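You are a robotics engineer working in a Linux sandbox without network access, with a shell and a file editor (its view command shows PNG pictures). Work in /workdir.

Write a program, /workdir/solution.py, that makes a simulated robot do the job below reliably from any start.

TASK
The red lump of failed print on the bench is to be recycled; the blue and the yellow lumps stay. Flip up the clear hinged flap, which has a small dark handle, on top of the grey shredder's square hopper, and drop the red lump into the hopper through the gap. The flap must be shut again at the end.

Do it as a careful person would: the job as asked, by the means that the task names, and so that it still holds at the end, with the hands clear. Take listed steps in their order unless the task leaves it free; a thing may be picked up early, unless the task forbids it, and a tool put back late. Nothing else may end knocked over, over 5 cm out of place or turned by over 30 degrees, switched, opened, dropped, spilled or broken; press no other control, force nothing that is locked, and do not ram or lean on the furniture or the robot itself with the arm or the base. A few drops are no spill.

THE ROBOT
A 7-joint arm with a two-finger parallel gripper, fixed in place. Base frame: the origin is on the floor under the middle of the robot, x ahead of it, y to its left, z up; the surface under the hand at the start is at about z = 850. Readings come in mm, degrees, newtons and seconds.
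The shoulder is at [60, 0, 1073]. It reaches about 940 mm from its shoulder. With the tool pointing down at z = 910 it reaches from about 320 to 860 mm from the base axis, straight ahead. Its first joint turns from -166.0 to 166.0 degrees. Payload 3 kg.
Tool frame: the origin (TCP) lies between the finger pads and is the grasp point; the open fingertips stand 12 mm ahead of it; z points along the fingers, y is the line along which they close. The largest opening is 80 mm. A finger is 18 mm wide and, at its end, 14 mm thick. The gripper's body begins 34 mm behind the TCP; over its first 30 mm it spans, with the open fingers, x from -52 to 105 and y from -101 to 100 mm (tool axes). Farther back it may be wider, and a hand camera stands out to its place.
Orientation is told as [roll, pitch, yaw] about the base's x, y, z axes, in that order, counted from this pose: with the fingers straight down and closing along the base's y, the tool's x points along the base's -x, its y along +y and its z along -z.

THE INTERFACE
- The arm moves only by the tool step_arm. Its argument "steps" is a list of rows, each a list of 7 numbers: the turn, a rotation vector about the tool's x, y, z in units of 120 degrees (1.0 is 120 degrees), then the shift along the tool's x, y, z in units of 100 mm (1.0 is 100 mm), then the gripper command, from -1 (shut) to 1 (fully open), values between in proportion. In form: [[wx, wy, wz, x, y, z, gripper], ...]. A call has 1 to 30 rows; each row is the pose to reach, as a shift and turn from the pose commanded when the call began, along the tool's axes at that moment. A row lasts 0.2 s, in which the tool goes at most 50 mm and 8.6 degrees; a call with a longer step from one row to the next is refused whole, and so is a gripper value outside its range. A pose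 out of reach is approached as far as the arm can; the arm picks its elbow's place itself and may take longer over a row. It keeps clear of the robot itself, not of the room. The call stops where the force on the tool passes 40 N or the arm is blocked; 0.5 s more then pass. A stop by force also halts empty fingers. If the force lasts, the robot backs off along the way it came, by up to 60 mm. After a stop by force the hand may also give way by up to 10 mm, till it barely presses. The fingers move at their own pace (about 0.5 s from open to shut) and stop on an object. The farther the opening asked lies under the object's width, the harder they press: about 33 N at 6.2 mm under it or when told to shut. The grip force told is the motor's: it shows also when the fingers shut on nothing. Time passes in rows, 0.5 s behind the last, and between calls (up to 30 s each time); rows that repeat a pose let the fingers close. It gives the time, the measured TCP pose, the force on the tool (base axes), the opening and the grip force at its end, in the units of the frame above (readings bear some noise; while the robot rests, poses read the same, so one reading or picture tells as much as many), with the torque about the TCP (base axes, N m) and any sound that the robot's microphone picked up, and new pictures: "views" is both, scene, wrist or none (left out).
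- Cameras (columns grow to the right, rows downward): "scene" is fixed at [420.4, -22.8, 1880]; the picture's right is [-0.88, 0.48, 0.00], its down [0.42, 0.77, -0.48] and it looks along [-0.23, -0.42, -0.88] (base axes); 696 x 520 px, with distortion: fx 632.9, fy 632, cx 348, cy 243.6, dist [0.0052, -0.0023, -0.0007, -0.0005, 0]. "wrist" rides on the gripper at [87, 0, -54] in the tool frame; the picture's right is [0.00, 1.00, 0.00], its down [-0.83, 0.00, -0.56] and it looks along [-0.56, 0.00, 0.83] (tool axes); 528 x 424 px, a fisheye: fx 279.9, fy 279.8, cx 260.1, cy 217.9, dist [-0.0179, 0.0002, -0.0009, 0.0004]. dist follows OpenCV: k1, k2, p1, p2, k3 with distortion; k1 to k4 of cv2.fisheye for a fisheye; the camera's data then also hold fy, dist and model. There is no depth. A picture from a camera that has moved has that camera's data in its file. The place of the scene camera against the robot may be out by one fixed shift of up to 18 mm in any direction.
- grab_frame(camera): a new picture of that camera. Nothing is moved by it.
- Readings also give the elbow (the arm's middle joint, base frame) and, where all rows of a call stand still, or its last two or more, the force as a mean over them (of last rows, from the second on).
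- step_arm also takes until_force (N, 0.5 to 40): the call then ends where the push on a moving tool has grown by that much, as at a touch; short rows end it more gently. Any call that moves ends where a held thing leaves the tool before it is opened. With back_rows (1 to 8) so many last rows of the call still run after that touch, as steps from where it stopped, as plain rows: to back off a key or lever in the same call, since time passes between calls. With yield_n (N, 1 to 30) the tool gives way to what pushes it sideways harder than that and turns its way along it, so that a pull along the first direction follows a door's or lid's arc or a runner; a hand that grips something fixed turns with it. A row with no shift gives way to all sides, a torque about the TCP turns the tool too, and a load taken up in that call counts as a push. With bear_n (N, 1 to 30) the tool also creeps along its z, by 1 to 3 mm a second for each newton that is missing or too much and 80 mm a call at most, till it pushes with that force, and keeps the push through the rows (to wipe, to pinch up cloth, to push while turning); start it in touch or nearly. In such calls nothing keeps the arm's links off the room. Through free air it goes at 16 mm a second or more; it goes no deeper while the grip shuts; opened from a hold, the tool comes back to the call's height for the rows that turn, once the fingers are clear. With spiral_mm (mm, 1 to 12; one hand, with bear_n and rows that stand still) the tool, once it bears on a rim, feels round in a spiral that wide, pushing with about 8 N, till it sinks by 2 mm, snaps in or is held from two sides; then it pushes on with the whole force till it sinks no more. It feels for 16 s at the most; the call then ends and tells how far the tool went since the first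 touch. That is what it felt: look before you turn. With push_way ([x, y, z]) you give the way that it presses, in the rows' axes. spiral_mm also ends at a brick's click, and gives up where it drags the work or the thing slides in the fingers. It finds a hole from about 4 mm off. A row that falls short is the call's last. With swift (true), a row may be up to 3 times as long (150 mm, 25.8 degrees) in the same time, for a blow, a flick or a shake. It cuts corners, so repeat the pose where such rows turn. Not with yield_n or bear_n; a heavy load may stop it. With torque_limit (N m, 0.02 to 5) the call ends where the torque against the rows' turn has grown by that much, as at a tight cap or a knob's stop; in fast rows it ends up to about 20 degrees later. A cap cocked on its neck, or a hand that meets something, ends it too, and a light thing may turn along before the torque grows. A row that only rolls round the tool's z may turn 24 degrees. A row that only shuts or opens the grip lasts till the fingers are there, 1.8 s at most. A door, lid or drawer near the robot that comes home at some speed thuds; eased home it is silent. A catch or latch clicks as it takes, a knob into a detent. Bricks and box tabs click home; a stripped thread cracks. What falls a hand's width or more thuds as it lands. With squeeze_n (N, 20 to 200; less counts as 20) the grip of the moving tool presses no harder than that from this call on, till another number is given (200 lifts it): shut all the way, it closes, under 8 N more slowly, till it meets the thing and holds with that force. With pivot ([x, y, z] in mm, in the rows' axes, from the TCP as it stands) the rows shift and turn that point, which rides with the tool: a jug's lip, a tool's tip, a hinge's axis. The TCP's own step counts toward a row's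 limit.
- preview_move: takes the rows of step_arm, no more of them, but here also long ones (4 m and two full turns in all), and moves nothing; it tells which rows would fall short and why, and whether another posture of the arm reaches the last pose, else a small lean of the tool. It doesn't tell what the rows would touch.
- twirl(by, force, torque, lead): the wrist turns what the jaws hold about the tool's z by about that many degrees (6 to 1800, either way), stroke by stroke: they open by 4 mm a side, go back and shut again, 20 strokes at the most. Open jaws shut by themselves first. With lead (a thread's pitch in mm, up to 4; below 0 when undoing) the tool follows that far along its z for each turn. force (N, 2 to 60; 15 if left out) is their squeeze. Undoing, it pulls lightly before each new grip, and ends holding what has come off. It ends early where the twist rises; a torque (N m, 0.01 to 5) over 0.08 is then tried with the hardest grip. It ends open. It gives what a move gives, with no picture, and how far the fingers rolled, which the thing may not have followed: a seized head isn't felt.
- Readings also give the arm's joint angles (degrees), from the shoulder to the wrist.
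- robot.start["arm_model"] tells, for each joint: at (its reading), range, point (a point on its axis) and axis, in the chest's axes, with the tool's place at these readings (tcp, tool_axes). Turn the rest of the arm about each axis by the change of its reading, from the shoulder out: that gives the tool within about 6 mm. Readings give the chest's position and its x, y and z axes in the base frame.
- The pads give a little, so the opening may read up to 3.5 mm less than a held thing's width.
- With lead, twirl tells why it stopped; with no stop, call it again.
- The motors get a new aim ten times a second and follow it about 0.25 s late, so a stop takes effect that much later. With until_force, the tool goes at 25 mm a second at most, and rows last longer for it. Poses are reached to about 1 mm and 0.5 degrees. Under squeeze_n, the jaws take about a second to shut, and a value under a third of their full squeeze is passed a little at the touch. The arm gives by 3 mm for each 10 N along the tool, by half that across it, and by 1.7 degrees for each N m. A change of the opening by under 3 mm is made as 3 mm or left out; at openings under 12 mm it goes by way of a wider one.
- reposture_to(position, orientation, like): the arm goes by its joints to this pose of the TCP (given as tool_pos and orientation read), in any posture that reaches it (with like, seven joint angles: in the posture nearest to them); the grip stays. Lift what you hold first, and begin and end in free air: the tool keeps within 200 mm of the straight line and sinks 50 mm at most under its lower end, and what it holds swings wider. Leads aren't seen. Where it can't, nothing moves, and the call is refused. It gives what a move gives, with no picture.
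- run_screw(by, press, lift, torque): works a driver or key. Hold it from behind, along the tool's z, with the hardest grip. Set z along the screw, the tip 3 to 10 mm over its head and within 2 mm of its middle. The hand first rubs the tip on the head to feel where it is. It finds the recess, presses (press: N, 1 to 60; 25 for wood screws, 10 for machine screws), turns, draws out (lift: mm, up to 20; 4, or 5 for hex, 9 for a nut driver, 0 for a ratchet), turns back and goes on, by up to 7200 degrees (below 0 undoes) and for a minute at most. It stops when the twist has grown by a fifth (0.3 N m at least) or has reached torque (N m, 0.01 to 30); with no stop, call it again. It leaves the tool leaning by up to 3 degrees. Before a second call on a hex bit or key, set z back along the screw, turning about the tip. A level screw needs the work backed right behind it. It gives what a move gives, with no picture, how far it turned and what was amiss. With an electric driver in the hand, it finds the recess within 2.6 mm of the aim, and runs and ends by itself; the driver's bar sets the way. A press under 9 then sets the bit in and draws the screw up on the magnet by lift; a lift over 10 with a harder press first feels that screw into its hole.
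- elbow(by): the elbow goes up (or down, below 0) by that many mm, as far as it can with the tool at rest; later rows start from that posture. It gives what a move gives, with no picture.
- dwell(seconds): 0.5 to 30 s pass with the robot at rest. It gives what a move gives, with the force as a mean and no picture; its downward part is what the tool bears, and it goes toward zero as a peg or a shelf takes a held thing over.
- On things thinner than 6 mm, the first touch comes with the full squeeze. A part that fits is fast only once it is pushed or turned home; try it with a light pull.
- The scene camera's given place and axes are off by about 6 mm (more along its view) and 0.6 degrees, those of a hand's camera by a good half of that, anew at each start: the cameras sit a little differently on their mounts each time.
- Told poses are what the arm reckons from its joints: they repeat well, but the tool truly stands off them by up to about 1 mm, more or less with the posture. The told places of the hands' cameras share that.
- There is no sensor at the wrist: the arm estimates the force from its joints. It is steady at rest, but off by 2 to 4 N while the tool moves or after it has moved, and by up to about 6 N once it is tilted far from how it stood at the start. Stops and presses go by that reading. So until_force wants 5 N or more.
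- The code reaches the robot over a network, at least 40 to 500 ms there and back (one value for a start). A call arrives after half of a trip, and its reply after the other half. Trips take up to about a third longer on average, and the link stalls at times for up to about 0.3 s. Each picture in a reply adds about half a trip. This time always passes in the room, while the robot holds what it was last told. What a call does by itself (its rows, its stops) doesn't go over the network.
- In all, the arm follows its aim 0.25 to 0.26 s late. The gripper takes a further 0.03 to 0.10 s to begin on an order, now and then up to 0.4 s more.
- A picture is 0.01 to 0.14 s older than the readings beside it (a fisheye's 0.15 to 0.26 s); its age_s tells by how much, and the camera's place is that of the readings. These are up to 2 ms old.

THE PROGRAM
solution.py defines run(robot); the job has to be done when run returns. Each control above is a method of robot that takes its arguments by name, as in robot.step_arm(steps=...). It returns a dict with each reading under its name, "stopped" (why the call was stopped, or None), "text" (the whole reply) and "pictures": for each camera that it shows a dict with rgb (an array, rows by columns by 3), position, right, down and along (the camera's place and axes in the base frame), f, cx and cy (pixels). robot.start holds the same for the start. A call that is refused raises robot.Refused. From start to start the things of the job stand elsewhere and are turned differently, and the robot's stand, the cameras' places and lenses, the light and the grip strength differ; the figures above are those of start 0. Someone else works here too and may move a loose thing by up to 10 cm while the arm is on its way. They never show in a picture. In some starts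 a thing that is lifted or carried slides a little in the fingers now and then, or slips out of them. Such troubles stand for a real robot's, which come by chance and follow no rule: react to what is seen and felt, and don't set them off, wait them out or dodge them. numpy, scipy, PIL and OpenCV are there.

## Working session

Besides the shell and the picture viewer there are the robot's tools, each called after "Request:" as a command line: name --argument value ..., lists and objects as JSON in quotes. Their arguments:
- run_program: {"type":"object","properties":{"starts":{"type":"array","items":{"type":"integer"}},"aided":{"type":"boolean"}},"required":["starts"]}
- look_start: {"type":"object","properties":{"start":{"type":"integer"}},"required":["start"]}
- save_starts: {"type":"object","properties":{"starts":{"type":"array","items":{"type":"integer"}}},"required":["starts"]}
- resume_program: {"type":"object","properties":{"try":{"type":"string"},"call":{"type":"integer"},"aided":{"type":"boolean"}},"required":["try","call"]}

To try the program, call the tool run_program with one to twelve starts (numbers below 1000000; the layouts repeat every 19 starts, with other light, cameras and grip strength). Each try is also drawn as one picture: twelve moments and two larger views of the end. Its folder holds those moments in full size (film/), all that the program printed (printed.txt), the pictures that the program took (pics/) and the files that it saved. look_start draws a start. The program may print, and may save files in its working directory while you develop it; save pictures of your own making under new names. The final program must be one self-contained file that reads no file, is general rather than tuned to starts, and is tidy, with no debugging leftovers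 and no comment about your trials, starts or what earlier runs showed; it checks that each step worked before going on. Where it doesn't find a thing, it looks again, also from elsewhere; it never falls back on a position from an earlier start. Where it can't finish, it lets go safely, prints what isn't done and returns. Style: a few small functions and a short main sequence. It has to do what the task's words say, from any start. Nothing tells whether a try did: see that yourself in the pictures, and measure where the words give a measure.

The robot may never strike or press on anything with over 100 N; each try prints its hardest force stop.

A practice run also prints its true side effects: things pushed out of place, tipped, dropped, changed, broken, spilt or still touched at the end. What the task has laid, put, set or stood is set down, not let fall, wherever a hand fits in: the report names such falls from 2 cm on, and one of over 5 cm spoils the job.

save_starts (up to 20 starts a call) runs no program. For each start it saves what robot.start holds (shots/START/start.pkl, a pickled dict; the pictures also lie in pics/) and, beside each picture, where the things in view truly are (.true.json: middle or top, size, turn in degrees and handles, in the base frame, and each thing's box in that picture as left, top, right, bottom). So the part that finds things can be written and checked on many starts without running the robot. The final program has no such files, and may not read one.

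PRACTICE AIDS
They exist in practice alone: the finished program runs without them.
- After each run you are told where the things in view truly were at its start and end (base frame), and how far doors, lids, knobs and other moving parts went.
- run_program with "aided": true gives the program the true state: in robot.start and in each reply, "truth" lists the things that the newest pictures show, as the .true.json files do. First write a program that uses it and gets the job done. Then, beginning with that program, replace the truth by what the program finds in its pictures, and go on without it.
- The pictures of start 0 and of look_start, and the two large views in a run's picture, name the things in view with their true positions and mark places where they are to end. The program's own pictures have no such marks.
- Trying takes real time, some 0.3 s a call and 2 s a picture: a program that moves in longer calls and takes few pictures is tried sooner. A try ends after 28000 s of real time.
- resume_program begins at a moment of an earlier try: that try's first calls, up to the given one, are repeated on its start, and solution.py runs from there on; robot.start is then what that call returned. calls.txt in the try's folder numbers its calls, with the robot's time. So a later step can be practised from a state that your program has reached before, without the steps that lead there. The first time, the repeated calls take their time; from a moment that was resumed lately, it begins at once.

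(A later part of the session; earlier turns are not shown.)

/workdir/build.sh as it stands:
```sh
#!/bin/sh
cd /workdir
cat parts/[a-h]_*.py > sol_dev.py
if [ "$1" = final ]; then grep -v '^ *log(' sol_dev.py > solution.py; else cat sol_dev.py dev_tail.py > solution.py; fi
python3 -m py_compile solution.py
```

```bash
cd /workdir && cat parts/d_*.py parts/e_*.py
```

```text
PIVOT, HANDLE = np.array([0, 66, 1100.0]), np.array([0, -40, 1131.0])
OUT_OF_REACH = np.array([0, 3000, 0])  # stands for the shredder's site until it is found
HANDLE_WIDTH, LUMP_WIDTH = (6, 13), (15, 44)  # the openings at which the fingers hold them
# Solids are [x from, to, y from, to, z from, to, radius added all round in x and y].
FLAP = np.array([[-75, 75, -65, 66, 1094, 1100, 0], [-31, 31, -40, -40, 1127, 1135, 4.5],
                 [-31, -31, -40, -40, 1100, 1135, 5], [31, 31, -40, -40, 1100, 1135, 5]])
MACHINE = np.array([[-88, 88, -80, 80, 850, 870, 0], [-88, -68, -80, 80, 850, 965, 0],
                    [68, 88, -80, 80, 850, 965, 0], [0, 0, 0, 0, 850, 930, 47], [88, 106, -70, 70, 850, 872, 0],
                    [-69, 69, -60, 60, 962, 1020, 0], [-69, -63, -60, 60, 962, 1094, 0],
                    [63, 69, -60, 60, 962, 1094, 0], [-69, 69, -60, -54, 962, 1094, 0],
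                    [-69, 69, 54, 60, 962, 1094, 0], [-198, -96, -80, 80, 850, 1070, 0],
                    [-186, -108, -91, -80, 955, 997, 0], [-200, -94, 80, 260, 850, 1045, 0]])
FURNITURE = np.array([[-290, 2000, -270, 400, 0, BENCH, 0],       # bench
                      [340, 640, -20, 140, 850, 1110, 0],         # extruder
                      [-2000, 2000, 370, 500, 0, 3000, 0],        # wall
                      [-2000, 2000, 315, 400, 1220, 1850, 0],     # tools and brackets on it
                      [-178, 2000, 215, 400, 1427, 1850, 0]])     # shelves
# The robot's foot, mast and head as upright cylinders [x, y, z from, to, radius] in the base frame.
BODY = np.array([[60, 0, 0, 1130, 100], [-165, 172, 0, 1590, 25], [-150, 182, 1520, 1605, 60]])


def balls(xs, ys, zs, radius):
    points = patch(xs, ys, zs)
    return np.c_[points, np.full(len(points), radius)]


# Balls [x, y, z, radius] in the tool's frame; a finger's y counts from its pad.
FINGER = np.vstack([balls((-6, 6, 2), (3, 11, 2), (-5, 8.5, 2), 3), balls((-6, 6, 2), 21, (-32, -23, 2), 5)])
PALM = np.vstack([balls((-12, 12, 2), (-95, 95, 13), -41, 6), balls((-13, 13, 2), (-91, 91, 9), -65, 10),
                  balls((-14, 14, 2), (-86, 86, 7), -96, 14), balls(0, (-66, 90, 2), -120, 18),
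                  balls((-20, 20, 2), -70, -128, 20), balls(0, 0, (-150, -130, 2), 45),
                  balls(-49, (-13, 13, 2), (-78, -47, 3), 3), balls((35, 65, 3), 0, -83, 11),
                  balls(94, (-10, 10, 2), -52, 4), balls(104, (-10, 10, 2), -67, 4), balls(89, 0, -67, 16)])
CAMERA = np.array([87, 0, -54])


def flap_turn(angle):
    return turn("x", -np.asarray(angle, float).reshape(-1, 1)).reshape(*np.shape(angle), 3, 3)


def handle_at(angle):
    return PIVOT + flap_turn(angle) @ (HANDLE - PIVOT)


def angle_of(handle):
    y, z = np.array([handle - PIVOT, HANDLE - PIVOT]).T[1:]
    return -np.diff(np.degrees(np.arctan2(z, -y)))[0]


def distance(points, solids):
    """How far the points are from the nearest solid; below 0 inside it."""
    def both(a, b):
        return np.where((a > 0) & (b > 0), np.sqrt(a * a + b * b), np.maximum(a, b))

    nearest = np.inf
    for solid in solids:
        x, y, z = (np.maximum(solid[2 * i] - points[..., i], points[..., i] - solid[2 * i + 1]) for i in range(3))
        nearest = np.minimum(nearest, both(both(x, y) - solid[6], z))
    return nearest


def in_sight(eyes, points):
    """Whether the lines from the eyes to the points miss the shredder and the furniture."""
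    lines = np.linspace(*np.broadcast_arrays(eyes, points), 100)
    return distance(lines, [*MACHINE, *FURNITURE]).min(0) > 2


class Room:
    """What the arm has to keep clear of, in the shredder's frame."""

    def __init__(self, site, **loose):
        self.site, self.loose, self.flap, self.lump = site, loose, 0.0, None

    def space(self, centres, radii, flap=None):
        """The least free space round each set of balls."""
        body = np.c_[to_site(self.site, BODY[:, :3])[:, [0, 0, 1, 1]], BODY[:, 2:]]
        solids = [*MACHINE, *FURNITURE, *body, *self.loose.values()]
        as_shut = (centres - PIVOT) @ flap_turn(self.flap if flap is None else flap) + PIVOT
        return (np.minimum(distance(centres, solids), distance(as_shut, FLAP)) - radii).min(-1)

    def hazard(self, points):
        """How bad a fall from these points would be: high up near the bench's edge, or onto something."""
        overhang = np.maximum(-170 - points[:, :2], 0).sum(1) * (points[:, 2] - BENCH) / 4000
        beneath = distance(points * [1, 1, 0] + [0, 0, BENCH + 65], [*MACHINE, *self.loose.values()])
        return overhang + 4 * np.clip(1 - beneath / 45, 0, 1)

    def hand_space(self, places, axes, gap, flap=None):
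        """The free space round the fingers, which may come down to the bench, and round the rest of the hand."""
        finger = FINGER + [0, gap / 2, 0, 0]
        parts = (np.vstack([finger, finger * [1, -1, 1, 1]]), [-np.inf, -np.inf, BENCH + 22]), (PALM, -np.inf)
        return [self.space(np.maximum(places[..., None, :] + part[:, :3] @ np.swapaxes(axes, -1, -2), floor), part[:, 3], flap)
                for part, floor in parts]


class Arm:
    """The arm's kinematics in the base frame, for many postures at once."""

    def __init__(self, start):
        model = {name: np.array(value, float) for name, value in start["arm_model"].items()}
        self.zero, self.limits = model["at"], model["range"]
        self.limits[3, 0] = 38  # short of the stretched elbow
        self.points, self.tcp = model["point"] + start["chest position"], model["tcp"] + start["chest position"]
        self.spins = model["axis"] / np.linalg.norm(model["axis"], axis=1, keepdims=True)
        self.tool = Rotation.from_matrix(model["tool_axes"].T).as_matrix()
        self.barred = []  # postures that the robot has refused

    def joints(self, q):
        """The tool's place and axes, and a point on each joint with the joint's axis."""
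        axes, shift, points, spins = np.tile(np.eye(3), (len(q), 1, 1)), 0, [], []
        for j in range(7):
            points.append(axes @ self.points[j] + shift)
            spins.append(axes @ self.spins[j])
            axes = axes @ Rotation.from_rotvec(np.outer(q[:, j] - self.zero[j], self.spins[j]), degrees=True).as_matrix()
            shift = points[j] - axes @ self.points[j]
        return axes @ self.tcp + shift, axes @ self.tool, np.stack(points, 1), np.stack(spins, 1)

    def solve(self, q, places, axes, rounds):
        """The postures that reach the poses by the least motion from q, and whether they do."""
        for _ in range(rounds):
            at, facing, points, spins = self.joints(q)
            miss = np.c_[(places - at) / 500, Rotation.from_matrix(axes @ facing.swapaxes(1, 2)).as_rotvec()]
            rates = np.concatenate([np.cross(spins, at[:, None] - points) / 500, spins], 2)
            step = (rates @ np.linalg.solve(rates.swapaxes(1, 2) @ rates + 1e-4 * np.eye(6), miss[..., None]))[..., 0]
            step /= np.maximum(1, np.abs(step).max(1, keepdims=True) / 0.35)
            q = np.clip(q + np.degrees(step), self.limits[:, 0] + 3, self.limits[:, 1] - 3)
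        return q, np.abs(miss).max(1) < 0.002

    def space(self, q, room, flap=None):
        """The free space round the links from the elbow to the wrist."""
        at, facing, points, spins = self.joints(q)
        elbow, wrist, fore, side = points[:, 3], points[:, 5], spins[:, 4], spins[:, 5]
        head = at - 207 * facing[..., 2]
        parts = [(elbow + 55 * spins[:, 3], 65), (elbow - 55 * spins[:, 3], 65), (wrist - 290 * fore, 62),
                 (wrist - 220 * fore, 60), (wrist - 150 * fore + 70 * side, 42), (wrist - 80 * fore + 82 * side, 40),
                 (wrist + 80 * side, 52), (wrist, 58), ((wrist + head) / 2, 52), (head + 15 * facing[..., 2], 50),
                 (head - 40 * facing[..., 2], 52)]
        centres = to_site(room.site, np.stack([centre for centre, _ in parts], 1))
        return room.space(centres, np.array([radius for _, radius in parts]), flap)


DICE = np.random.default_rng(0)


class Unfinished(Exception):
    """A step can't be done; the text says why."""


def need(condition, problem):
    if not condition:
        raise Unfinished(problem)


def risk(space, least, scale):
    return np.where(space < least, np.inf, 4 * np.exp(-np.maximum(space, 0) / scale))


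def plan(arm, room, now, paths, axes, costs, gap, flaps=None):
    """Picks the best of several tool paths (shredder's frame, each with fixed axes).

    Gives its index and the posture to begin it in.
    """
    flaps = np.full(paths.shape[:2], room.flap) if flaps is None else flaps
    fingers, palm = room.hand_space(paths, axes[:, None], gap, flaps)
    costs = costs + risk(fingers.min(1), 1, 4) + risk(palm.min(1), 2, 8) + 2 * risk(np.minimum(fingers, palm)[:, 0], 4, 12)
    places, facings = to_base(room.site, paths), turn("z", room.site[2]) @ axes
    bearing = np.degrees(np.arctan2(*(places[0, 0] - arm.points[0])[1::-1]))
    seeds = np.array([now] + [[bearing + swivel, -15, -swivel, 110, 0, 80, roll]
                              for swivel, roll in grid(range(-60, 61, 30), (-150, -45, 60))])
    best = np.inf, None, None
    for batch in np.array_split(np.argsort(costs), len(costs) // 40 + 1):
        if costs[batch[0]] >= best[0]:
            break
        which = np.repeat(batch, len(seeds))
        first, ok = arm.solve(np.tile(seeds, (len(batch), 1)), places[which, 0], facings[which], 30)
        q, space, slack = first, np.inf, np.inf
        for step in range(paths.shape[1]):
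            q, reached = arm.solve(q, places[which, step], facings[which], 4)
            ok &= reached
            space = np.minimum(space, arm.space(q, room, flaps[which, step]))
            slack = np.minimum(slack, np.abs(q[..., None] - arm.limits).min((1, 2)))
        total = (costs[which] + risk(space, 8, 15) + risk(slack, 3.5, 5) + np.abs(first - now).sum(1) / 400
                 + (first[:, 2] / 110) ** 2 + np.where(ok, 0, np.inf))
        if total.min() < best[0]:
            best = total.min(), which[total.argmin()], first[total.argmin()]
    need(best[1] is not None, "the hand has no room or no reach there")
    return best[1:]


def nearby(arm, room, q):
    """Postures like q with the tool a little aside, higher up or in front of the shredder."""
    at, facing, _, _ = arm.joints(q[None])
    x, y, z = spot = to_site(room.site, at[0])
    spots = np.vstack([grid({x, np.clip(x, -100, 100)}, (y, -60, -160, -220), {z, *np.maximum(z, [1030, 1180, 1300])}),
                       spot + 80 * np.array([X, -X, Y, -Y])])
    postures, ok = arm.solve(np.tile(q, (len(spots), 1)), to_base(room.site, spots), facing, 20)
    return postures[ok]


def cheapest(stops, toll):
    """The cheapest chain of stops from the first to the second, or None; a leg's toll is found only when needed."""
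    costs = np.linalg.norm(stops[:, None] - stops, axis=2) + 10
    known = set()
    while len(known) < 2500:
        total, onward = dijkstra(costs, indices=1, return_predecessors=True)
        if np.isinf(total[0]):
            break
        way = [0]
        while way[-1] != 1:
            way.append(onward[way[-1]])
        legs = {(min(leg), max(leg)) for leg in zip(way, way[1:])} - known
        if not legs:
            log("route", len(stops), len(known), len(way), round(total[0]))
            return list(stops[way[1:]])
        for a, b in legs:
            costs[a, b] = costs[b, a] = costs[a, b] * toll(stops[a], stops[b])
        known |= legs
    log("route", len(stops), len(known), 0, 0)
    return None


def route(arm, room, start, goal, gap, carrying):
    """The postures to pass on a short, roomy way between two postures, or None; a load stays over the bare bench."""
    def survey(q):
        at, facing, _, _ = arm.joints(q)
        at, facing = to_site(room.site, at), turn("z", -room.site[2]) @ facing
        return at, np.min([*room.hand_space(at, facing, gap), arm.space(q, room)], 0)

    def toll(a, b):
        q = np.linspace(a, b, 3 + int(np.linalg.norm(b - a) / 2.5))
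        at, space = survey(q)
        least = np.minimum(tight / 2, tight - 2) + 0.2 * np.linalg.norm(q[:, None] - ends, axis=2)
        barred = any(np.linalg.norm(q - posture, axis=1).min() < min(10, np.linalg.norm(start - posture) / 2)
                     for posture in arm.barred)
        if barred or np.any(space < np.minimum(least.min(1), 15)):
            return np.inf
        return np.mean(1 + 10 * np.exp(-space / 12) + carrying * room.hazard(at))

    def by_way_of(*postures):
        stops = np.vstack(postures)
        return cheapest(np.vstack([ends, stops[survey(stops)[1] > 15]]), toll)

    ends = np.array([start, goal])
    tight, near = survey(ends)[1], np.vstack([nearby(arm, room, q) for q in ends])
    drawn_in = DICE.uniform([-160, -75, -60, 55, -20, 80, start[6] - 5], [160, -20, 60, 120, 20, 130, start[6]], (120, 7))
    round_start = np.clip(DICE.normal(start, 15, (100, 7)), arm.limits[:, 0] + 5, arm.limits[:, 1] - 5)
    return by_way_of(near) or (None if carrying else by_way_of(near, round_start, drawn_in))


def tool_axes(heading, lean, side_lean=0):
    """Tool axes in the shredder's frame.

    At heading 0 the camera is on the near side; lean tips the hand toward the camera, side_lean along the fingers' line.
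    """
    angles = np.stack(np.broadcast_arrays(heading + 90, -lean, side_lean), -1)
    return turn("ZYX", angles) @ DOWN


def view_options(target, spans, headings, leans):
    """Tool poses from which the hand camera sees a point from so far off, clear of the fingers."""
    choices, target = grid(spans, headings, leans), np.array(target, float)
    span, heading, lean = choices.T
    axes = tool_axes(heading, lean)
    eyes = target - span[:, None] * (axes @ [-0.375, 0, 0.927])
    costs = np.abs(choices - choices[0]) @ [1 / 60, 1 / 30, 1 / 10] + 20 * ~in_sight(eyes, target)
    return (eyes - axes @ CAMERA)[:, None], axes, costs


def flap_options(start, ends):
    """Ways to take the handle, swing the flap with the tool's axes fixed, and draw back."""
    end, side, lean, back = grid(ends, (-90, 90), range(-30, 31, 10), range(-35, 11, 5)).T
    axes = flap_turn(back) @ tool_axes(side, lean)
    flaps = start + (end[:, None] - start) * np.r_[0, 0, np.linspace(0, 1, 8), 1, 1]
    paths = handle_at(flaps) - np.r_[50, 25, np.full(8, 2), 25, 50][:, None] * axes[:, None, :, 2]
    return paths, axes, np.abs(end - ends[0]) / 4 + np.abs(lean) / 30, flaps


def grasp_options(lump):
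    """Ways down to a lump on the bench: along the fingers or plumb, upright or leaning away from neighbours."""
    leans = (-50, -40, -30, -20, -10, 0, 10, 15, 20, 25, 29, 32, 35)
    heading, lean, plumb, shy = grid(range(0, 360, 10), leans, (0, 1), (0, 4, 8)).T
    axes = tool_axes(heading, lean)
    grips = np.array([*lump, BENCH + 17]) + (shy * np.sign(lean))[:, None] * axes[..., 0] * [1, 1, 0]
    up = np.where(plumb[:, None], Z, -axes[..., 2])
    paths = grips[:, None] + np.array([100, 75, 50, 30, 15, 0])[:, None] * up[:, None]
    overhang = np.maximum(-235 - paths[:, 0, :2], 0).sum(1)
    return paths, axes, np.abs(lean) / 25 + shy / 4 + plumb / 20 + overhang / 30


def drop_options():
    """Ways to bring the lump down into the hopper's mouth, the lower the better."""
    heading, lean, y, z = grid((-20, 0, 20, 160, 180, 200), range(-40, 41, 5), (-20, -10, 0), range(1072, 1115, 6)).T
    axes = tool_axes(heading, lean)
    paths = np.c_[0 * y, y, z][:, None] - np.array([110, 80, 50, 25, 0])[:, None] * axes[:, None, :, 2]
    return paths, axes, (z - 1072) / 4 + np.abs(lean) / 40 + np.abs(y) / 40
```

```bash
cd /workdir && cat parts/f_*.py parts/g_*.py parts/h_*.py; cat summ.py hop.py
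```

```text
class Hand:
    """Moves the tool, and keeps the pose last commanded, from which the rows of a call count."""

    def __init__(self, robot):
        self.robot, self.arm, self.gap, self.mount, self.heard = robot, Arm(robot.start), 80, np.zeros(6), ""
        self.note(robot.start)

    def note(self, reply, aim=None):
        """Takes in a reply; tells whether the tool came to the pose aimed at."""
        self.q, self.at, self.force = (np.array(reply[name], float) for name in ("joint angles", "tool_pos", "ft_force"))
        self.opening, self.heard = reply["finger_gap"], self.heard + str(reply.get("heard", ""))
        arrived = aim is not None and not reply["stopped"]
        self.place, self.axes = aim if arrived else (self.at, turn("xyz", reply["orientation"]) @ DOWN)
        return arrived

    def holds(self, widths):
        return self.gap == 0 and widths[0] < self.opening < widths[1]

    def glide(self, places, **options):
        """Takes the tool through base points without turning it; tells whether it arrived."""
        corners = np.vstack([self.place, places])
        rows = np.vstack([np.linspace(a, b, 2 + int(np.linalg.norm(b - a) / 25))[1:] for a, b in zip(corners, corners[1:])])
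        steps = [[0, 0, 0, *shift, self.gap / 40 - 1] for shift in ((rows - self.place) @ self.axes / 100).tolist()]
        return self.note(self.robot.step_arm(steps=steps, **options), (rows[-1], self.axes))

    def grip(self, gap):
        self.gap = gap
        self.glide([self.place] * 2)

    def travel(self, postures):
        """Goes through postures, in pieces short enough to keep to the way; tells whether the robot took them all."""
        loaded = self.holds(LUMP_WIDTH)
        for corner in postures:
            for q in np.linspace(self.q, corner, 2 + int(np.abs(corner - self.q).max() / 45))[1:]:
                (place,), (axes,), _, _ = self.arm.joints(q[None])
                if np.allclose(place, self.place, atol=0.5) and np.allclose(axes, self.axes, atol=0.01):
                    continue
                angles = Rotation.from_matrix(axes @ DOWN).as_euler("xyz", degrees=True)
                try:
                    reply = self.robot.reposture_to(position=place.tolist(), orientation=angles.tolist(), like=q.tolist())
                except self.robot.Refused:
                    self.arm.barred.append(q)
                    return False
                arrived = self.note(reply, (place, axes))
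                need(self.holds(LUMP_WIDTH) or not loaded, "the lump slipped out of the fingers")
                need(arrived, "the arm was stopped on its way")
        return True

    def reach(self, room, posture, gap):
        """Goes to a posture, empty fingers set to the gap; tells whether there was a way."""
        loaded = self.holds(LUMP_WIDTH)
        for _ in range(4):
            way = route(self.arm, room, self.q, posture, gap, loaded)
            if not way:
                break
            if gap != self.gap and not loaded:
                self.grip(gap)
            if self.travel(way):
                return True
        return False

    def ready(self, room, options, gap):
        """Goes to the start of the best of these tool paths, and gives that option."""
        paths, axes, costs, *flaps = options
        for _ in range(6):
            best, posture = plan(self.arm, room, self.q, paths, axes, costs, gap, *flaps)
            if self.reach(room, posture, gap):
                return [part[best] for part in options]
            costs[best] = np.inf
        raise Unfinished("the arm has no free way there")

    def look(self):
        """A picture from the hand camera, taken at rest."""
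        self.robot.dwell(seconds=0.6)
        return corrected(self.robot.grab_frame(camera="wrist")["pictures"]["wrist"], self.mount)


BENCH_TOP, HOPPER_FLOOR = ((-286, 560), (-272, 300)), ((-62, 62), (-52, 52))
# The lumps, the jar and the cup that stay: the least area (mm2) and the level of the colour, the radius and the height.
LOOSE = {"blue": (400, 9, 19, 30), "yellow": (400, 9, 20, 30), "flakes": (1200, 3, 44, 87), "pellets": (1200, 5, 42, 85)}


def blobs(cam, site, image, area, z, least, most=6000):
    """The middles of an image's patches that lie on a level of the shredder's frame, the largest first."""
    (left, right), (front, back) = area
    cells = np.stack(np.meshgrid(np.arange(left, right, 2), np.arange(front, back, 2), [z]), -1)[:, :, 0]
    match = cv2.GaussianBlur(sample(cam, image, to_base(site, cells), 0), (0, 0), 2)
    _, _, stats, middles = cv2.connectedComponentsWithStats((match > 0.5).astype(np.uint8))
    found = [np.r_[[left, front] + 2 * middles[i], z] for i in np.argsort(-stats[:, 4])
             if i and least < 4 * stats[i, 4] < most]
    return [middle for middle in found if in_sight(to_site(site, cam["position"]), middle)]


def shows(cam, site, middle, radius):
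    """Whether a thing on the bench lies wholly in the picture."""
    return project(cam, to_base(site, middle + patch((-radius, radius, 3), (-radius, radius, 3), 0)))[1].all()


def scan_bench(cam, room):
    """Notes the loose things that the picture shows; tells whether the red lump is among them."""
    images, eye = colours(cam), to_site(room.site, cam["position"])
    for colour, (least, level, radius, height) in LOOSE.items():
        for middle in blobs(cam, room.site, images[colour], BENCH_TOP, BENCH + level, least)[:1]:
            steep = np.linalg.norm((middle - eye)[:2]) < 2 * (eye[2] - BENCH)
            if steep and middle[0] > radius - 300 and (colour not in room.loose or shows(cam, room.site, middle, radius)):
                room.loose[colour] = [*middle[[0, 0, 1, 1]], BENCH, BENCH + height, radius]
    for lump in blobs(cam, room.site, images["red"], BENCH_TOP, BENCH + 9, 350, 2600):
        if shows(cam, room.site, lump, 14):
            room.lump = lump
            return True
    return False


# Views are the point looked at, the distances, and the tool's headings and leans, the preferred ones first.
SHREDDER_VIEWS = [((-20, -64, 1040), [span], headings, (8, 18, 28))
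                  for span, headings in ((290, (-50, -40, -30)), (290, (50, 40, 30)), (340, (0, -15, 15)))]
BENCH_VIEWS = [((x, y, BENCH + 15), (400, 340, 460), (0, 30, -30, 60, -60, 90, -90), (0, -10, 10, 20, 30))
               for x, y in ((0, -170), (-220, -100), (250, -170), (200, 40), (-250, 60))]
HOPPER_VIEWS = [((0, y, 1030), (300, 330, 270), (0, 30, -30, 60, -60, 90, -90), (-20, -15, -10, -5, 0))
                for y in (-20, -42)]


def pictures_from(hand, room, views):
    """One picture after another, from those of the views that the arm can get to."""
    for view in views:
        with suppress(Unfinished):
            hand.ready(room, view_options(*view), 80)
            yield hand.look()


def look_round(hand, room):
    """Pictures of the surroundings, taken with the arm drawn in."""
    for bearing in sorted((-75, -30, 20, 65), key=lambda bearing: abs(bearing - hand.q[0])):
        if hand.reach(room, np.array([bearing, -35, 0, 95, 0, 115, 0]), 80):
            yield hand.look()
    yield hand.robot.grab_frame(camera="scene")["pictures"]["scene"]


def find_shredder(hand, room, cams):
    """Spots the shredder in the pictures so far and measures it from three sides."""
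    site, match = spot_shredder(cams)
    if match < 0.68:
        cams += look_round(hand, room)
        site, match = spot_shredder(cams)
    log("spot", site, match)
    need(match > 0.62, "it is in none of the pictures")
    rough = Room(site, unseen=[*FURNITURE[0, :5], BENCH + 90, 0])
    views = list(pictures_from(hand, rough, SHREDDER_VIEWS))
    cams += views
    need(len(views) > 1, "the arm can't get to look at it")
    site, mount, share = fit_shredder(views, site)
    log("fit", site, mount, share)
    need(share > 0.75, "its edges don't match the pictures")
    room.site, hand.mount = site, mount
    for cam in views:
        scan_bench(corrected(cam, mount), room)


@contextmanager
def by_the_handle(hand, room, ends):
    """Takes the handle in a way that reaches one of these angles, and lets go afterwards.

    Gives that angle and a function that swings the flap through angles.
    """
    path, axes, _, flaps = hand.ready(room, flap_options(room.flap, ends), 22)
    offset = path[2] - handle_at(room.flap)

    def swing(angles):
        arrived = hand.glide(to_base(room.site, handle_at(angles) + offset))
        room.flap = angle_of(to_site(room.site, hand.at) - offset)
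        log("flap", room.flap)
        need(hand.holds(HANDLE_WIDTH), "the handle slipped out of the fingers")
        return arrived
    try:
        need(hand.glide(to_base(room.site, path[2]), until_force=10), "the way to the handle is blocked")
        hand.grip(0)
        need(hand.holds(HANDLE_WIDTH), "the fingers missed the handle")
        yield flaps[-1], swing
    finally:
        hand.grip(22)
        hand.glide(hand.place - 50 * hand.axes[:, 2])


def open_flap(hand, room):
    with by_the_handle(hand, room, np.arange(88, 54, -3)) as (end, swing):
        need(swing(np.linspace(room.flap, end, 25)[1:]), "the flap is stuck")


def shut_flap(hand, room):
    """Eases the flap down and presses on, a little at a time, until its catch clicks."""
    with by_the_handle(hand, room, [0]) as (_, swing):
        need(swing(np.linspace(room.flap, 6, 22)[1:]), "the flap is stuck")
        hand.heard = ""
        for angles in [[4, 2, 1, 0], *np.arange(-1.0, -9, -1)[:, None]]:
            if not swing(angles) or "click" in hand.heard:
                break
        need(room.flap < (1.5 if "click" in hand.heard else 0.3), "its catch doesn't take")
        room.flap = 0.0


def find_lump(hand, room):
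    """Looks over the bench from one place after another; tells whether the red lump lies there."""
    return any(scan_bench(cam, room) for cam in pictures_from(hand, room, BENCH_VIEWS))


def hover_over_lump(hand, room):
    """Comes over the red lump, following it if it has been moved; gives the way down to it."""
    for _ in range(5):
        need(room.lump is not None or find_lump(hand, room), "the red lump is nowhere on the bench")
        aim, room.lump = room.lump, None
        path, axes, _ = hand.ready(room, grasp_options(aim[:2]), 54)
        seen = scan_bench(hand.look(), room)
        log("lump", aim, room.lump, "axes", axes[:, 0], axes[:, 2], np.min(room.hand_space(path, axes, 54), 1), {c: np.array(b[1:3]) for c, b in room.loose.items()})
        if seen and np.all(np.abs((room.lump - aim) @ axes)[:2] < [6, 4]) and np.min(room.hand_space(path, axes, 54)) > 0:
            return to_base(room.site, path)
    raise Unfinished("the red lump doesn't stay in sight")


def pick_up(hand, room):
    path = hover_over_lump(hand, room)
    if hand.glide(path[2]) and hand.glide(path[-1], until_force=10):
        hand.grip(0)
    if not hand.holds(LUMP_WIDTH):
        hand.grip(54)
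    hand.glide(path[0])
    need(hand.holds(LUMP_WIDTH), "the fingers didn't get the lump")


def let_go(hand, room, options):
    """Lowers the lump along the best of these ways and opens the fingers at its end."""
    path = to_base(room.site, hand.ready(room, options, 48)[0])
    down = hand.glide(path[2]) and hand.glide(path[-1], until_force=10)
    if down or np.linalg.norm(hand.at - path[-1]) < 15:
        hand.grip(48)
    hand.glide(path[0])
    need(not hand.holds(LUMP_WIDTH), "the way down is blocked")


def in_hopper(hand, room):
    return any(blobs(cam, room.site, colours(cam)["red"], HOPPER_FLOOR, 1030, 120)
               for cam in pictures_from(hand, room, HOPPER_VIEWS))


def feed_lump(hand, room):
    """Brings the red lump into the hopper, from the fingers or from wherever it lies by now."""
    if not hand.holds(LUMP_WIDTH):
        if room.lump is None and in_hopper(hand, room):
            return
        pick_up(hand, room)
    let_go(hand, room, drop_options())
    need(in_hopper(hand, room), "the red lump isn't seen in the hopper")


def put_back(hand, room):
    let_go(hand, room, grasp_options(room.lump[:2]))


def stand_clear(hand, room):
    hand.ready(room, view_options(*SHREDDER_VIEWS[-1]), 80)


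def run(robot):
    hand, room = Hand(robot), Room(OUT_OF_REACH)

    def attempt(what, step, *more, tries=3):
        for _ in range(tries):
            try:
                step(hand, room, *more)
                return True
            except (Unfinished, robot.Refused) as problem:
                reason = problem
                log("RETRY", what, problem)
        print(f"Not done: {what} ({reason}).")
        return False

    if not attempt("finding the shredder, and so the whole job", find_shredder, list(robot.start["pictures"].values())):
        return
    if attempt("opening the flap and feeding in the red lump", open_flap):
        attempt("dropping the red lump into the hopper", feed_lump, tries=7)
    if hand.holds(LUMP_WIDTH):
        attempt("putting the red lump back", put_back)
    if room.flap and not hand.holds(LUMP_WIDTH):
        attempt("shutting the flap", shut_flap)
    attempt("drawing the hand clear", stand_clear)
import sys, glob, pickle, re, numpy as np
for d in sorted(glob.glob('runs/%s_*' % sys.argv[1])):
    L = open(d + '/log.txt').read().split('\n')
    calls = pickle.load(open(d + '/calls.pkl', 'rb'))
    F = [(round(float(np.linalg.norm(r['ft_force'])),1), i+1) for i, (n, k, r) in enumerate(calls) if 'ft_force' in r]
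    print('==', d, 'maxF', sorted(F)[-2:], 'route max', max([float(l.split()[4]) for l in L if l.startswith('route')] or [0]), 't', calls[-1][2]['t'] if calls else 0,
          'share', [l.split()[-1][:4] for l in L if l.startswith('fit')], 'spot', [l.split()[-1][:4] for l in L if l.startswith('spot')], 'hovers', sum(l.startswith('lump') for l in L),
          'heard', [(i+1, r['heard']) for i, (n, k, r) in enumerate(calls) if r.get('heard')])
    for l in L:
        if 'RETRY' in l or 'REFUSED' in l: print('   ', l[:200])
    for i, (n, k, r) in enumerate(calls):
        if r.get('stopped'): print('    stop', i+1, n, r['stopped'][:150])
    p = open(d + '/printed.txt').read().strip()
    if p: print('    printed:', p[:400])
import sys, glob, numpy as np, cv2, pickle, re
from PIL import Image, ImageDraw
import sol_dev as S
tiles = []
for pat in sys.argv[1:]:
  for d in sorted(glob.glob('runs/%s_*' % pat)):
    f = sorted(glob.glob(d + '/pics/*_wrist.png'))[-1]
    im = Image.open(f).convert('RGB').crop((180, 85, 340, 245)).resize((200, 200))
    ImageDraw.Draw(im).text((2, 2), d[5:], fill=(255, 255, 0))
    tiles.append(np.array(im))
while len(tiles) % 6: tiles.append(np.zeros_like(tiles[0]))
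Image.fromarray(np.vstack([np.hstack(tiles[i:i+6]) for i in range(0, len(tiles), 6)])).save('pics/hop.png')
```

```bash
cd /workdir && cp dev_tail_plain.py dev_tail.py && ./build.sh && wc -l solution.py
```

```text
775 solution.py
```

Request:
run_program --starts '[24,1967,2024,105,2190,5,25,83,606,1948,1910,1907]' --aided true

```text
start 24: the program ran to its end; ended at 111 s after 63 calls; force stops 0; side effects: none; picture: runs/034_start24/film.png
truly, at the start (base frame, mm): failed print middle [45.0, 727.0, 863.0], turned -107.0 degrees
truly, at the end (base frame, mm): failed print middle [178.0, 740.0, 1024.0], turned -45.0 degrees; shredder lid middle [174.0, 739.0, 1101.0], turned to -0.0 degrees (shut 0.0, open 100.0); front shredder rotor middle [158.0, 724.0, 995.0], turned to 0.0 degrees (shut 0.0, open 360.0); plastic shredder power switch middle [30.0, 768.0, 975.0], turned to 7.0 degrees (shut -7.0, open 7.0); rear shredder rotor middle [195.0, 761.0, 995.0], turned to -0.0 degrees (shut 0.0, open 360.0); plastic shredder run button middle [-4.0, 805.0, 980.0], slid to -0.0 (shut 0.0, open 3.0); flake cup middle [177.0, 742.0, 891.0], turned -45.0 degrees
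truly, parts that move: shredder lid turns from 0 (shut) to 100 (open) degrees: -0 at the start, -0 to 61.3 on the way, -0 at the end; front shredder rotor turns from 0 (shut) to 360 (open) degrees: 0 at the start, 0 to 0 on the way, 0 at the end; rear shredder rotor turns from 0 (shut) to 360 (open) degrees: 0 at the start, 0 to 0 on the way, -0 at the end; plastic shredder power switch turns from -7 (shut) to 7 (open) degrees: 7 at the start, 7 to 7 on the way, 7 at the end; plastic shredder run button slides from 0 (shut) to 3 (open) mm: -0 at the start, -0 to -0 on the way, -0 at the end

start 1967: the program ran to its end; ended at 174 s after 65 calls; force stops 0; side effects: none; picture: runs/034_start1967/film.png
truly, at the start (base frame, mm): failed print middle [345.0, 597.0, 863.0], turned 49.0 degrees; shredder hopper top [106.0, 672.0, 1015.0], turned 45.0 degrees; plastic shredder run button middle [43.0, 491.0, 980.0], slid to -0.0 (shut 0.0, open 3.0); plastic shredder power switch middle [80.0, 525.0, 975.0], turned to 7.0 degrees (shut -7.0, open 7.0); shredder lid middle [109.0, 669.0, 1101.0], turned to -0.0 degrees (shut 0.0, open 100.0)
truly, at the end (base frame, mm): failed print middle [123.0, 688.0, 1024.0], turned 177.0 degrees; shredder hopper top [106.0, 672.0, 1015.0], turned 45.0 degrees; shredder lid middle [109.0, 669.0, 1101.0], turned to -0.0 degrees (shut 0.0, open 100.0); front shredder rotor middle [124.0, 653.0, 995.0], turned to 0.0 degrees (shut 0.0, open 360.0); plastic shredder power switch middle [80.0, 525.0, 975.0], turned to 7.0 degrees (shut -7.0, open 7.0); rear shredder rotor middle [88.0, 690.0, 995.0], turned to 0.0 degrees (shut 0.0, open 360.0); plastic shredder run button middle [43.0, 491.0, 980.0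], slid to -0.0 (shut 0.0, open 3.0); failed print middle [215.0, 569.0, 863.0], turned -175.0 degrees; flake cup middle [106.0, 672.0, 891.0], turned 45.0 degrees; failed print middle [222.0, 491.0, 863.0], turned -125.0 degrees
truly, parts that move: plastic shredder run button slides from 0 (shut) to 3 (open) mm: -0 at the start, -0 to -0 on the way, -0 at the end; plastic shredder power switch turns from -7 (shut) to 7 (open) degrees: 7 at the start, 7 to 7 on the way, 7 at the end; shredder lid turns from 0 (shut) to 100 (open) degrees: -0 at the start, -0 to 75.6 on the way, -0 at the end; front shredder rotor turns from 0 (shut) to 360 (open) degrees: 0 at the start, 0 to 0 on the way, 0 at the end; rear shredder rotor turns from 0 (shut) to 360 (open) degrees: 0 at the start, 0 to 0 on the way, 0 at the end; filament extruder heater switch turns from -7 (shut) to 7 (open) degrees: -7 at the start, -7 to -7 on the way, -7 at the end

start 2024: the program ran to its end; ended at 106 s after 60 calls; force stops 0; side effects: none; picture: runs/034_start2024/film.png
truly, at the start (base frame, mm): failed print middle [345.0, 597.0, 863.0], turned 49.0 degrees; plastic shredder run button middle [43.0, 491.0, 980.0], slid to -0.0 (shut 0.0, open 3.0); shredder lid middle [109.0, 669.0, 1101.0], turned to -0.0 degrees (shut 0.0, open 100.0); plastic shredder power switch middle [80.0, 525.0, 975.0], turned to 7.0 degrees (shut -7.0, open 7.0); front shredder rotor middle [124.0, 653.0, 995.0], turned to 0.0 degrees (shut 0.0, open 360.0); rear shredder rotor middle [88.0, 690.0, 995.0], turned to 0.0 degrees (shut 0.0, open 360.0)
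truly, at the end (base frame, mm): failed print middle [88.0, 660.0, 1028.0], turned 97.0 degrees; shredder lid middle [109.0, 669.0, 1101.0], turned to -0.0 degrees (shut 0.0, open 100.0); front shredder rotor middle [124.0, 653.0, 995.0], turned to 0.0 degrees (shut 0.0, open 360.0); plastic shredder power switch middle [80.0, 525.0, 975.0], turned to 7.0 degrees (shut -7.0, open 7.0); rear shredder rotor middle [88.0, 690.0, 995.0], turned to 0.0 degrees (shut 0.0, open 360.0); plastic shredder run button middle [43.0, 491.0, 980.0], slid to -0.0 (shut 0.0, open 3.0); failed print middle [215.0, 569.0, 863.0], turned -175.0 degrees; flake cup middle [106.0, 672.0, 891.0], turned 45.0 degrees; failed print middle [222.0, 491.0, 863.0], turned -125.0 degrees
truly, parts that move: plastic shredder run button slides from 0 (shut) to 3 (open) mm: -0 at the start, -0 to -0 on the way, -0 at the end; shredder lid turns from 0 (shut) to 100 (open) degrees: -0 at the start, -0 to 75.4 on the way, -0 at the end; plastic shredder power switch turns from -7 (shut) to 7 (open) degrees: 7 at the start, 7 to 7 on the way, 7 at the end; front shredder rotor turns from 0 (shut) to 360 (open) degrees: 0 at the start, 0 to 0 on the way, 0 at the end; rear shredder rotor turns from 0 (shut) to 360 (open) degrees: 0 at the start, 0 to 0 on the way, 0 at the end; filament extruder heater switch turns from -7 (shut) to 7 (open) degrees: -7 at the start, -7 to -7 on the way, -7 at the end

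start 105: the program ran to its end; ended at 106 s after 61 calls; force stops 0; side effects: none; picture: runs/034_start105/film.png
truly, at the start (base frame, mm): failed print middle [345.0, 597.0, 863.0], turned 49.0 degrees; shredder hopper top [106.0, 672.0, 1015.0], turned 45.0 degrees; plastic shredder run button middle [43.0, 491.0, 980.0], slid to -0.0 (shut 0.0, open 3.0); shredder lid middle [109.0, 669.0, 1101.0], turned to -0.0 degrees (shut 0.0, open 100.0); plastic shredder power switch middle [80.0, 525.0, 975.0], turned to 7.0 degrees (shut -7.0, open 7.0); front shredder rotor middle [124.0, 653.0, 995.0], turned to 0.0 degrees (shut 0.0, open 360.0); rear shredder rotor middle [88.0, 690.0, 995.0], turned to 0.0 degrees (shut 0.0, open 360.0)
truly, at the end (base frame, mm): failed print middle [111.0, 674.0, 1025.0], turned 115.0 degrees; shredder hopper top [106.0, 672.0, 1015.0], turned 45.0 degrees; shredder lid middle [109.0, 669.0, 1101.0], turned to -0.0 degrees (shut 0.0, open 100.0); front shredder rotor middle [124.0, 653.0, 995.0], turned to 0.0 degrees (shut 0.0, open 360.0); plastic shredder power switch middle [80.0, 525.0, 975.0], turned to 7.0 degrees (shut -7.0, open 7.0); rear shredder rotor middle [88.0, 690.0, 995.0], turned to -0.0 degrees (shut 0.0, open 360.0); plastic shredder run button middle [43.0, 491.0, 980.0], slid to -0.0 (shut 0.0, open 3.0); failed print middle [215.0, 569.0, 863.0], turned -175.0 degrees; flake cup middle [106.0, 672.0, 891.0], turned 45.0 degrees; failed print middle [222.0, 491.0, 863.0], turned -125.0 degrees
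truly, parts that move: plastic shredder run button slides from 0 (shut) to 3 (open) mm: -0 at the start, -0 to -0 on the way, -0 at the end; shredder lid turns from 0 (shut) to 100 (open) degrees: -0 at the start, -0 to 76.4 on the way, -0 at the end; plastic shredder power switch turns from -7 (shut) to 7 (open) degrees: 7 at the start, 7 to 7 on the way, 7 at the end; front shredder rotor turns from 0 (shut) to 360 (open) degrees: 0 at the start, 0 to 0 on the way, 0 at the end; rear shredder rotor turns from 0 (shut) to 360 (open) degrees: 0 at the start, 0 to 0 on the way, -0 at the end; filament extruder heater switch turns from -7 (shut) to 7 (open) degrees: -7 at the start, -7 to -7 on the way, -7 at the end

start 2190: the program ran to its end; ended at 111 s after 65 calls; force stops 0; side effects: none; picture: runs/034_start2190/film.png
truly, at the start (base frame, mm): failed print middle [45.0, 727.0, 863.0], turned -107.0 degrees; shredder hopper top [177.0, 742.0, 1015.0], turned -45.0 degrees
truly, at the end (base frame, mm): failed print middle [190.0, 728.0, 1024.0], turned -45.0 degrees; shredder lid middle [174.0, 739.0, 1101.0], turned to -0.0 degrees (shut 0.0, open 100.0); plastic shredder power switch middle [30.0, 768.0, 975.0], turned to 7.0 degrees (shut -7.0, open 7.0); rear shredder rotor middle [195.0, 761.0, 995.0], turned to -0.0 degrees (shut 0.0, open 360.0); plastic shredder run button middle [-4.0, 805.0, 980.0], slid to -0.0 (shut 0.0, open 3.0); flake cup middle [177.0, 742.0, 891.0], turned -45.0 degrees
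truly, parts that move: plastic shredder power switch turns from -7 (shut) to 7 (open) degrees: 7 at the start, 7 to 7 on the way, 7 at the end; plastic shredder run button slides from 0 (shut) to 3 (open) mm: -0 at the start, -0 to -0 on the way, -0 at the end; shredder lid turns from 0 (shut) to 100 (open) degrees: -0 at the start, -0 to 60.7 on the way, -0 at the end; front shredder rotor turns from 0 (shut) to 360 (open) degrees: 0 at the start, 0 to 0 on the way, 0 at the end; rear shredder rotor turns from 0 (shut) to 360 (open) degrees: 0 at the start, 0 to 0 on the way, -0 at the end

start 5: the program ran to its end; ended at 110 s after 64 calls; force stops 0; side effects: none; picture: runs/034_start5/film.png
truly, at the start (base frame, mm): failed print middle [45.0, 727.0, 863.0], turned -107.0 degrees; shredder hopper top [177.0, 742.0, 1015.0], turned -45.0 degrees
truly, at the end (base frame, mm): failed print middle [177.0, 742.0, 1024.0], turned -95.0 degrees; shredder lid middle [174.0, 739.0, 1101.0], turned to -0.0 degrees (shut 0.0, open 100.0); plastic shredder power switch middle [30.0, 768.0, 975.0], turned to 7.0 degrees (shut -7.0, open 7.0); rear shredder rotor middle [195.0, 761.0, 995.0], turned to -0.0 degrees (shut 0.0, open 360.0); plastic shredder run button middle [-4.0, 805.0, 980.0], slid to -0.0 (shut 0.0, open 3.0); flake cup middle [177.0, 742.0, 891.0], turned -45.0 degrees
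truly, parts that move: plastic shredder power switch turns from -7 (shut) to 7 (open) degrees: 7 at the start, 7 to 7 on the way, 7 at the end; plastic shredder run button slides from 0 (shut) to 3 (open) mm: -0 at the start, -0 to -0 on the way, -0 at the end; front shredder rotor turns from 0 (shut) to 360 (open) degrees: 0 at the start, 0 to 0 on the way, -0 at the end; shredder lid turns from 0 (shut) to 100 (open) degrees: -0 at the start, -0 to 60.6 on the way, -0 at the end; rear shredder rotor turns from 0 (shut) to 360 (open) degrees: 0 at the start, 0 to 0 on the way, -0 at the end

start 25: the program ran to its end; ended at 119 s after 60 calls; force stops 0; side effects: none; picture: runs/034_start25/film.png
truly, at the start (base frame, mm): failed print middle [276.0, 221.0, 863.0], turned -24.0 degrees; shredder hopper top [450.0, 300.0, 1015.0], turned -90.0 degrees
truly, at the end (base frame, mm): failed print middle [448.0, 260.0, 1025.0], turned -75.0 degrees; shredder hopper top [450.0, 300.0, 1015.0], turned -90.0 degrees; shredder lid middle [446.0, 300.0, 1101.0], turned to -0.0 degrees (shut 0.0, open 100.0); front shredder rotor middle [424.0, 300.0, 995.0], turned to -0.0 degrees (shut 0.0, open 360.0); plastic shredder power switch middle [365.0, 422.0, 975.0], turned to 7.0 degrees (shut -7.0, open 7.0); rear shredder rotor middle [476.0, 300.0, 995.0], turned to -0.0 degrees (shut 0.0, open 360.0); plastic shredder run button middle [367.0, 472.0, 980.0], slid to -0.0 (shut 0.0, open 3.0); flake cup middle [450.0, 300.0, 891.0], turned -90.0 degrees; failed print middle [300.0, 382.0, 863.0], turned 50.0 degrees
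truly, parts that move: shredder lid turns from 0 (shut) to 100 (open) degrees: -0 at the start, -0 to 85.4 on the way, -0 at the end; front shredder rotor turns from 0 (shut) to 360 (open) degrees: 0 at the start, 0 to 0 on the way, -0 at the end; plastic shredder power switch turns from -7 (shut) to 7 (open) degrees: 7 at the start, 7 to 7 on the way, 7 at the end; plastic shredder run button slides from 0 (shut) to 3 (open) mm: -0 at the start, -0 to -0 on the way, -0 at the end; rear shredder rotor turns from 0 (shut) to 360 (open) degrees: 0 at the start, 0 to 0 on the way, -0 at the end

start 83: the program ran to its end; ended at 117 s after 67 calls; force stops 0; side effects: none; picture: runs/034_start83/film.png
truly, at the start (base frame, mm): failed print middle [327.0, 466.0, 863.0], turned -98.0 degrees; shredder hopper top [500.0, 550.0, 1015.0], turned -90.0 degrees
truly, at the end (base frame, mm): failed print middle [500.0, 557.0, 1025.0], turned 4.0 degrees; shredder lid middle [496.0, 550.0, 1101.0], turned to -0.0 degrees (shut 0.0, open 100.0); plastic shredder power switch middle [415.0, 672.0, 975.0], turned to 7.0 degrees (shut -7.0, open 7.0); rear shredder rotor middle [526.0, 550.0, 995.0], turned to 0.0 degrees (shut 0.0, open 360.0); plastic shredder run button middle [417.0, 722.0, 980.0], slid to -0.0 (shut 0.0, open 3.0); flake cup middle [500.0, 550.0, 891.0], turned -90.0 degrees
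truly, parts that move: shredder lid turns from 0 (shut) to 100 (open) degrees: -0 at the start, -0 to 78.4 on the way, -0 at the end; front shredder rotor turns from 0 (shut) to 360 (open) degrees: 0 at the start, 0 to 0 on the way, -0 at the end; plastic shredder power switch turns from -7 (shut) to 7 (open) degrees: 7 at the start, 7 to 7 on the way, 7 at the end; plastic shredder run button slides from 0 (shut) to 3 (open) mm: -0 at the start, -0 to -0 on the way, -0 at the end; rear shredder rotor turns from 0 (shut) to 360 (open) degrees: 0 at the start, 0 to 0 on the way, 0 at the end

start 606: the program ran to its end; ended at 117 s after 64 calls; force stops 0; side effects: none; picture: runs/034_start606/film.png
truly, at the start (base frame, mm): failed print middle [607.0, 484.0, 863.0], turned 16.0 degrees; shredder hopper top [318.0, 530.0, 1015.0], turned 45.0 degrees; shredder lid middle [321.0, 527.0, 1101.0], turned to -0.0 degrees (shut 0.0, open 100.0)
truly, at the end (base frame, mm): failed print middle [323.0, 528.0, 1028.0], turned -103.0 degrees; shredder lid middle [321.0, 527.0, 1101.0], turned to -0.0 degrees (shut 0.0, open 100.0); plastic shredder power switch middle [292.0, 384.0, 975.0], turned to 7.0 degrees (shut -7.0, open 7.0); rear shredder rotor middle [300.0, 549.0, 995.0], turned to 0.0 degrees (shut 0.0, open 360.0); plastic shredder run button middle [255.0, 350.0, 980.0], slid to -0.0 (shut 0.0, open 3.0); flake cup middle [318.0, 530.0, 891.0], turned 45.0 degrees; failed print middle [374.0, 374.0, 863.0], turned -175.0 degrees; failed print middle [381.0, 296.0, 863.0], turned -125.0 degrees
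truly, parts that move: shredder lid turns from 0 (shut) to 100 (open) degrees: -0 at the start, -0 to 84.4 on the way, -0 at the end; plastic shredder run button slides from 0 (shut) to 3 (open) mm: -0 at the start, -0 to -0 on the way, -0 at the end; plastic shredder power switch turns from -7 (shut) to 7 (open) degrees: 7 at the start, 7 to 7 on the way, 7 at the end; front shredder rotor turns from 0 (shut) to 360 (open) degrees: 0 at the start, 0 to 0 on the way, 0 at the end; rear shredder rotor turns from 0 (shut) to 360 (open) degrees: 0 at the start, 0 to 0 on the way, 0 at the end; filament extruder heater switch turns from -7 (shut) to 7 (open) degrees: -7 at the start, -7 to -7 on the way, -7 at the end; filament extruder auger switch turns from -7 (shut) to 7 (open) degrees: -7 at the start, -7 to -7 on the way, -7 at the end

start 1948: the program ran to its end; ended at 95 s after 58 calls; force stops 0; side effects: none; picture: runs/034_start1948/film.png
truly, at the start (base frame, mm): failed print middle [345.0, 597.0, 863.0], turned 49.0 degrees; shredder hopper top [106.0, 672.0, 1015.0], turned 45.0 degrees; shredder lid middle [109.0, 669.0, 1101.0], turned to -0.0 degrees (shut 0.0, open 100.0); plastic shredder power switch middle [80.0, 525.0, 975.0], turned to 7.0 degrees (shut -7.0, open 7.0); front shredder rotor middle [124.0, 653.0, 995.0], turned to 0.0 degrees (shut 0.0, open 360.0); rear shredder rotor middle [88.0, 690.0, 995.0], turned to 0.0 degrees (shut 0.0, open 360.0)
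truly, at the end (base frame, mm): failed print middle [112.0, 675.0, 1025.0], turned 115.0 degrees; shredder lid middle [109.0, 669.0, 1101.0], turned to -0.0 degrees (shut 0.0, open 100.0); front shredder rotor middle [124.0, 653.0, 995.0], turned to 0.0 degrees (shut 0.0, open 360.0); plastic shredder power switch middle [80.0, 525.0, 975.0], turned to 7.0 degrees (shut -7.0, open 7.0); rear shredder rotor middle [88.0, 690.0, 995.0], turned to -0.0 degrees (shut 0.0, open 360.0); plastic shredder run button middle [43.0, 491.0, 980.0], slid to -0.0 (shut 0.0, open 3.0); failed print middle [215.0, 569.0, 863.0], turned -175.0 degrees; flake cup middle [106.0, 672.0, 891.0], turned 45.0 degrees; failed print middle [222.0, 491.0, 863.0], turned -125.0 degrees
truly, parts that move: shredder lid turns from 0 (shut) to 100 (open) degrees: -0 at the start, -0 to 76.3 on the way, -0 at the end; plastic shredder power switch turns from -7 (shut) to 7 (open) degrees: 7 at the start, 7 to 7 on the way, 7 at the end; front shredder rotor turns from 0 (shut) to 360 (open) degrees: 0 at the start, 0 to 0 on the way, 0 at the end; rear shredder rotor turns from 0 (shut) to 360 (open) degrees: 0 at the start, 0 to 0 on the way, -0 at the end; plastic shredder run button slides from 0 (shut) to 3 (open) mm: -0 at the start, -0 to -0 on the way, -0 at the end; filament extruder heater switch turns from -7 (shut) to 7 (open) degrees: -7 at the start, -7 to -7 on the way, -7 at the end

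start 1910: the program ran to its end; ended at 100 s after 62 calls; force stops 1, the hardest at 40 N; side effects: none; picture: runs/034_start1910/film.png
truly, at the start (base frame, mm): failed print middle [345.0, 597.0, 863.0], turned 49.0 degrees; shredder hopper top [106.0, 672.0, 1015.0], turned 45.0 degrees; shredder lid middle [109.0, 669.0, 1101.0], turned to -0.0 degrees (shut 0.0, open 100.0); plastic shredder run button middle [43.0, 491.0, 980.0], slid to -0.0 (shut 0.0, open 3.0); plastic shredder power switch middle [80.0, 525.0, 975.0], turned to 7.0 degrees (shut -7.0, open 7.0); rear shredder rotor middle [88.0, 690.0, 995.0], turned to 0.0 degrees (shut 0.0, open 360.0); front shredder rotor middle [124.0, 653.0, 995.0], turned to 0.0 degrees (shut 0.0, open 360.0)
truly, at the end (base frame, mm): failed print middle [132.0, 699.0, 1024.0], turned -6.0 degrees; shredder hopper top [106.0, 672.0, 1015.0], turned 45.0 degrees; shredder lid middle [109.0, 669.0, 1101.0], turned to -0.0 degrees (shut 0.0, open 100.0); front shredder rotor middle [124.0, 653.0, 995.0], turned to 0.0 degrees (shut 0.0, open 360.0); plastic shredder power switch middle [80.0, 525.0, 975.0], turned to 7.0 degrees (shut -7.0, open 7.0); rear shredder rotor middle [88.0, 690.0, 995.0], turned to 0.0 degrees (shut 0.0, open 360.0); plastic shredder run button middle [43.0, 491.0, 980.0], slid to -0.0 (shut 0.0, open 3.0); failed print middle [215.0, 569.0, 863.0], turned -175.0 degrees; flake cup middle [106.0, 672.0, 891.0], turned 45.0 degrees; failed print middle [222.0, 491.0, 863.0], turned -125.0 degrees
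truly, parts that move: shredder lid turns from 0 (shut) to 100 (open) degrees: -0 at the start, -0 to 75.2 on the way, -0 at the end; plastic shredder run button slides from 0 (shut) to 3 (open) mm: -0 at the start, -0 to -0 on the way, -0 at the end; plastic shredder power switch turns from -7 (shut) to 7 (open) degrees: 7 at the start, 7 to 7 on the way, 7 at the end; rear shredder rotor turns from 0 (shut) to 360 (open) degrees: 0 at the start, 0 to 0 on the way, 0 at the end; front shredder rotor turns from 0 (shut) to 360 (open) degrees: 0 at the start, 0 to 0 on the way, 0 at the end; filament extruder heater switch turns from -7 (shut) to 7 (open) degrees: -7 at the start, -7 to -7 on the way, -7 at the end

start 1907: the program ran to its end; ended at 102 s after 60 calls; force stops 0; side effects: none; picture: runs/034_start1907/film.png
truly, at the start (base frame, mm): failed print middle [327.0, 466.0, 863.0], turned -98.0 degrees; shredder lid middle [496.0, 550.0, 1101.0], turned to -0.0 degrees (shut 0.0, open 100.0); front shredder rotor middle [474.0, 550.0, 995.0], turned to 0.0 degrees (shut 0.0, open 360.0)
truly, at the end (base frame, mm): failed print middle [537.0, 556.0, 1033.0], turned 94.0 degrees; shredder lid middle [496.0, 550.0, 1101.0], turned to -0.0 degrees (shut 0.0, open 100.0); plastic shredder power switch middle [415.0, 672.0, 975.0], turned to 7.0 degrees (shut -7.0, open 7.0); rear shredder rotor middle [526.0, 550.0, 995.0], turned to -0.0 degrees (shut 0.0, open 360.0); plastic shredder run button middle [417.0, 722.0, 980.0], slid to -0.0 (shut 0.0, open 3.0); flake cup middle [500.0, 550.0, 891.0], turned -90.0 degrees
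truly, parts that move: shredder lid turns from 0 (shut) to 100 (open) degrees: -0 at the start, -0 to 78.8 on the way, -0 at the end; front shredder rotor turns from 0 (shut) to 360 (open) degrees: 0 at the start, -0.2 to 0 on the way, -0.2 at the end; rear shredder rotor turns from 0 (shut) to 360 (open) degrees: 0 at the start, 0 to 0 on the way, -0 at the end; plastic shredder power switch turns from -7 (shut) to 7 (open) degrees: 7 at the start, 7 to 7 on the way, 7 at the end; plastic shredder run button slides from 0 (shut) to 3 (open) mm: -0 at the start, -0 to -0 on the way, -0 at the end
```

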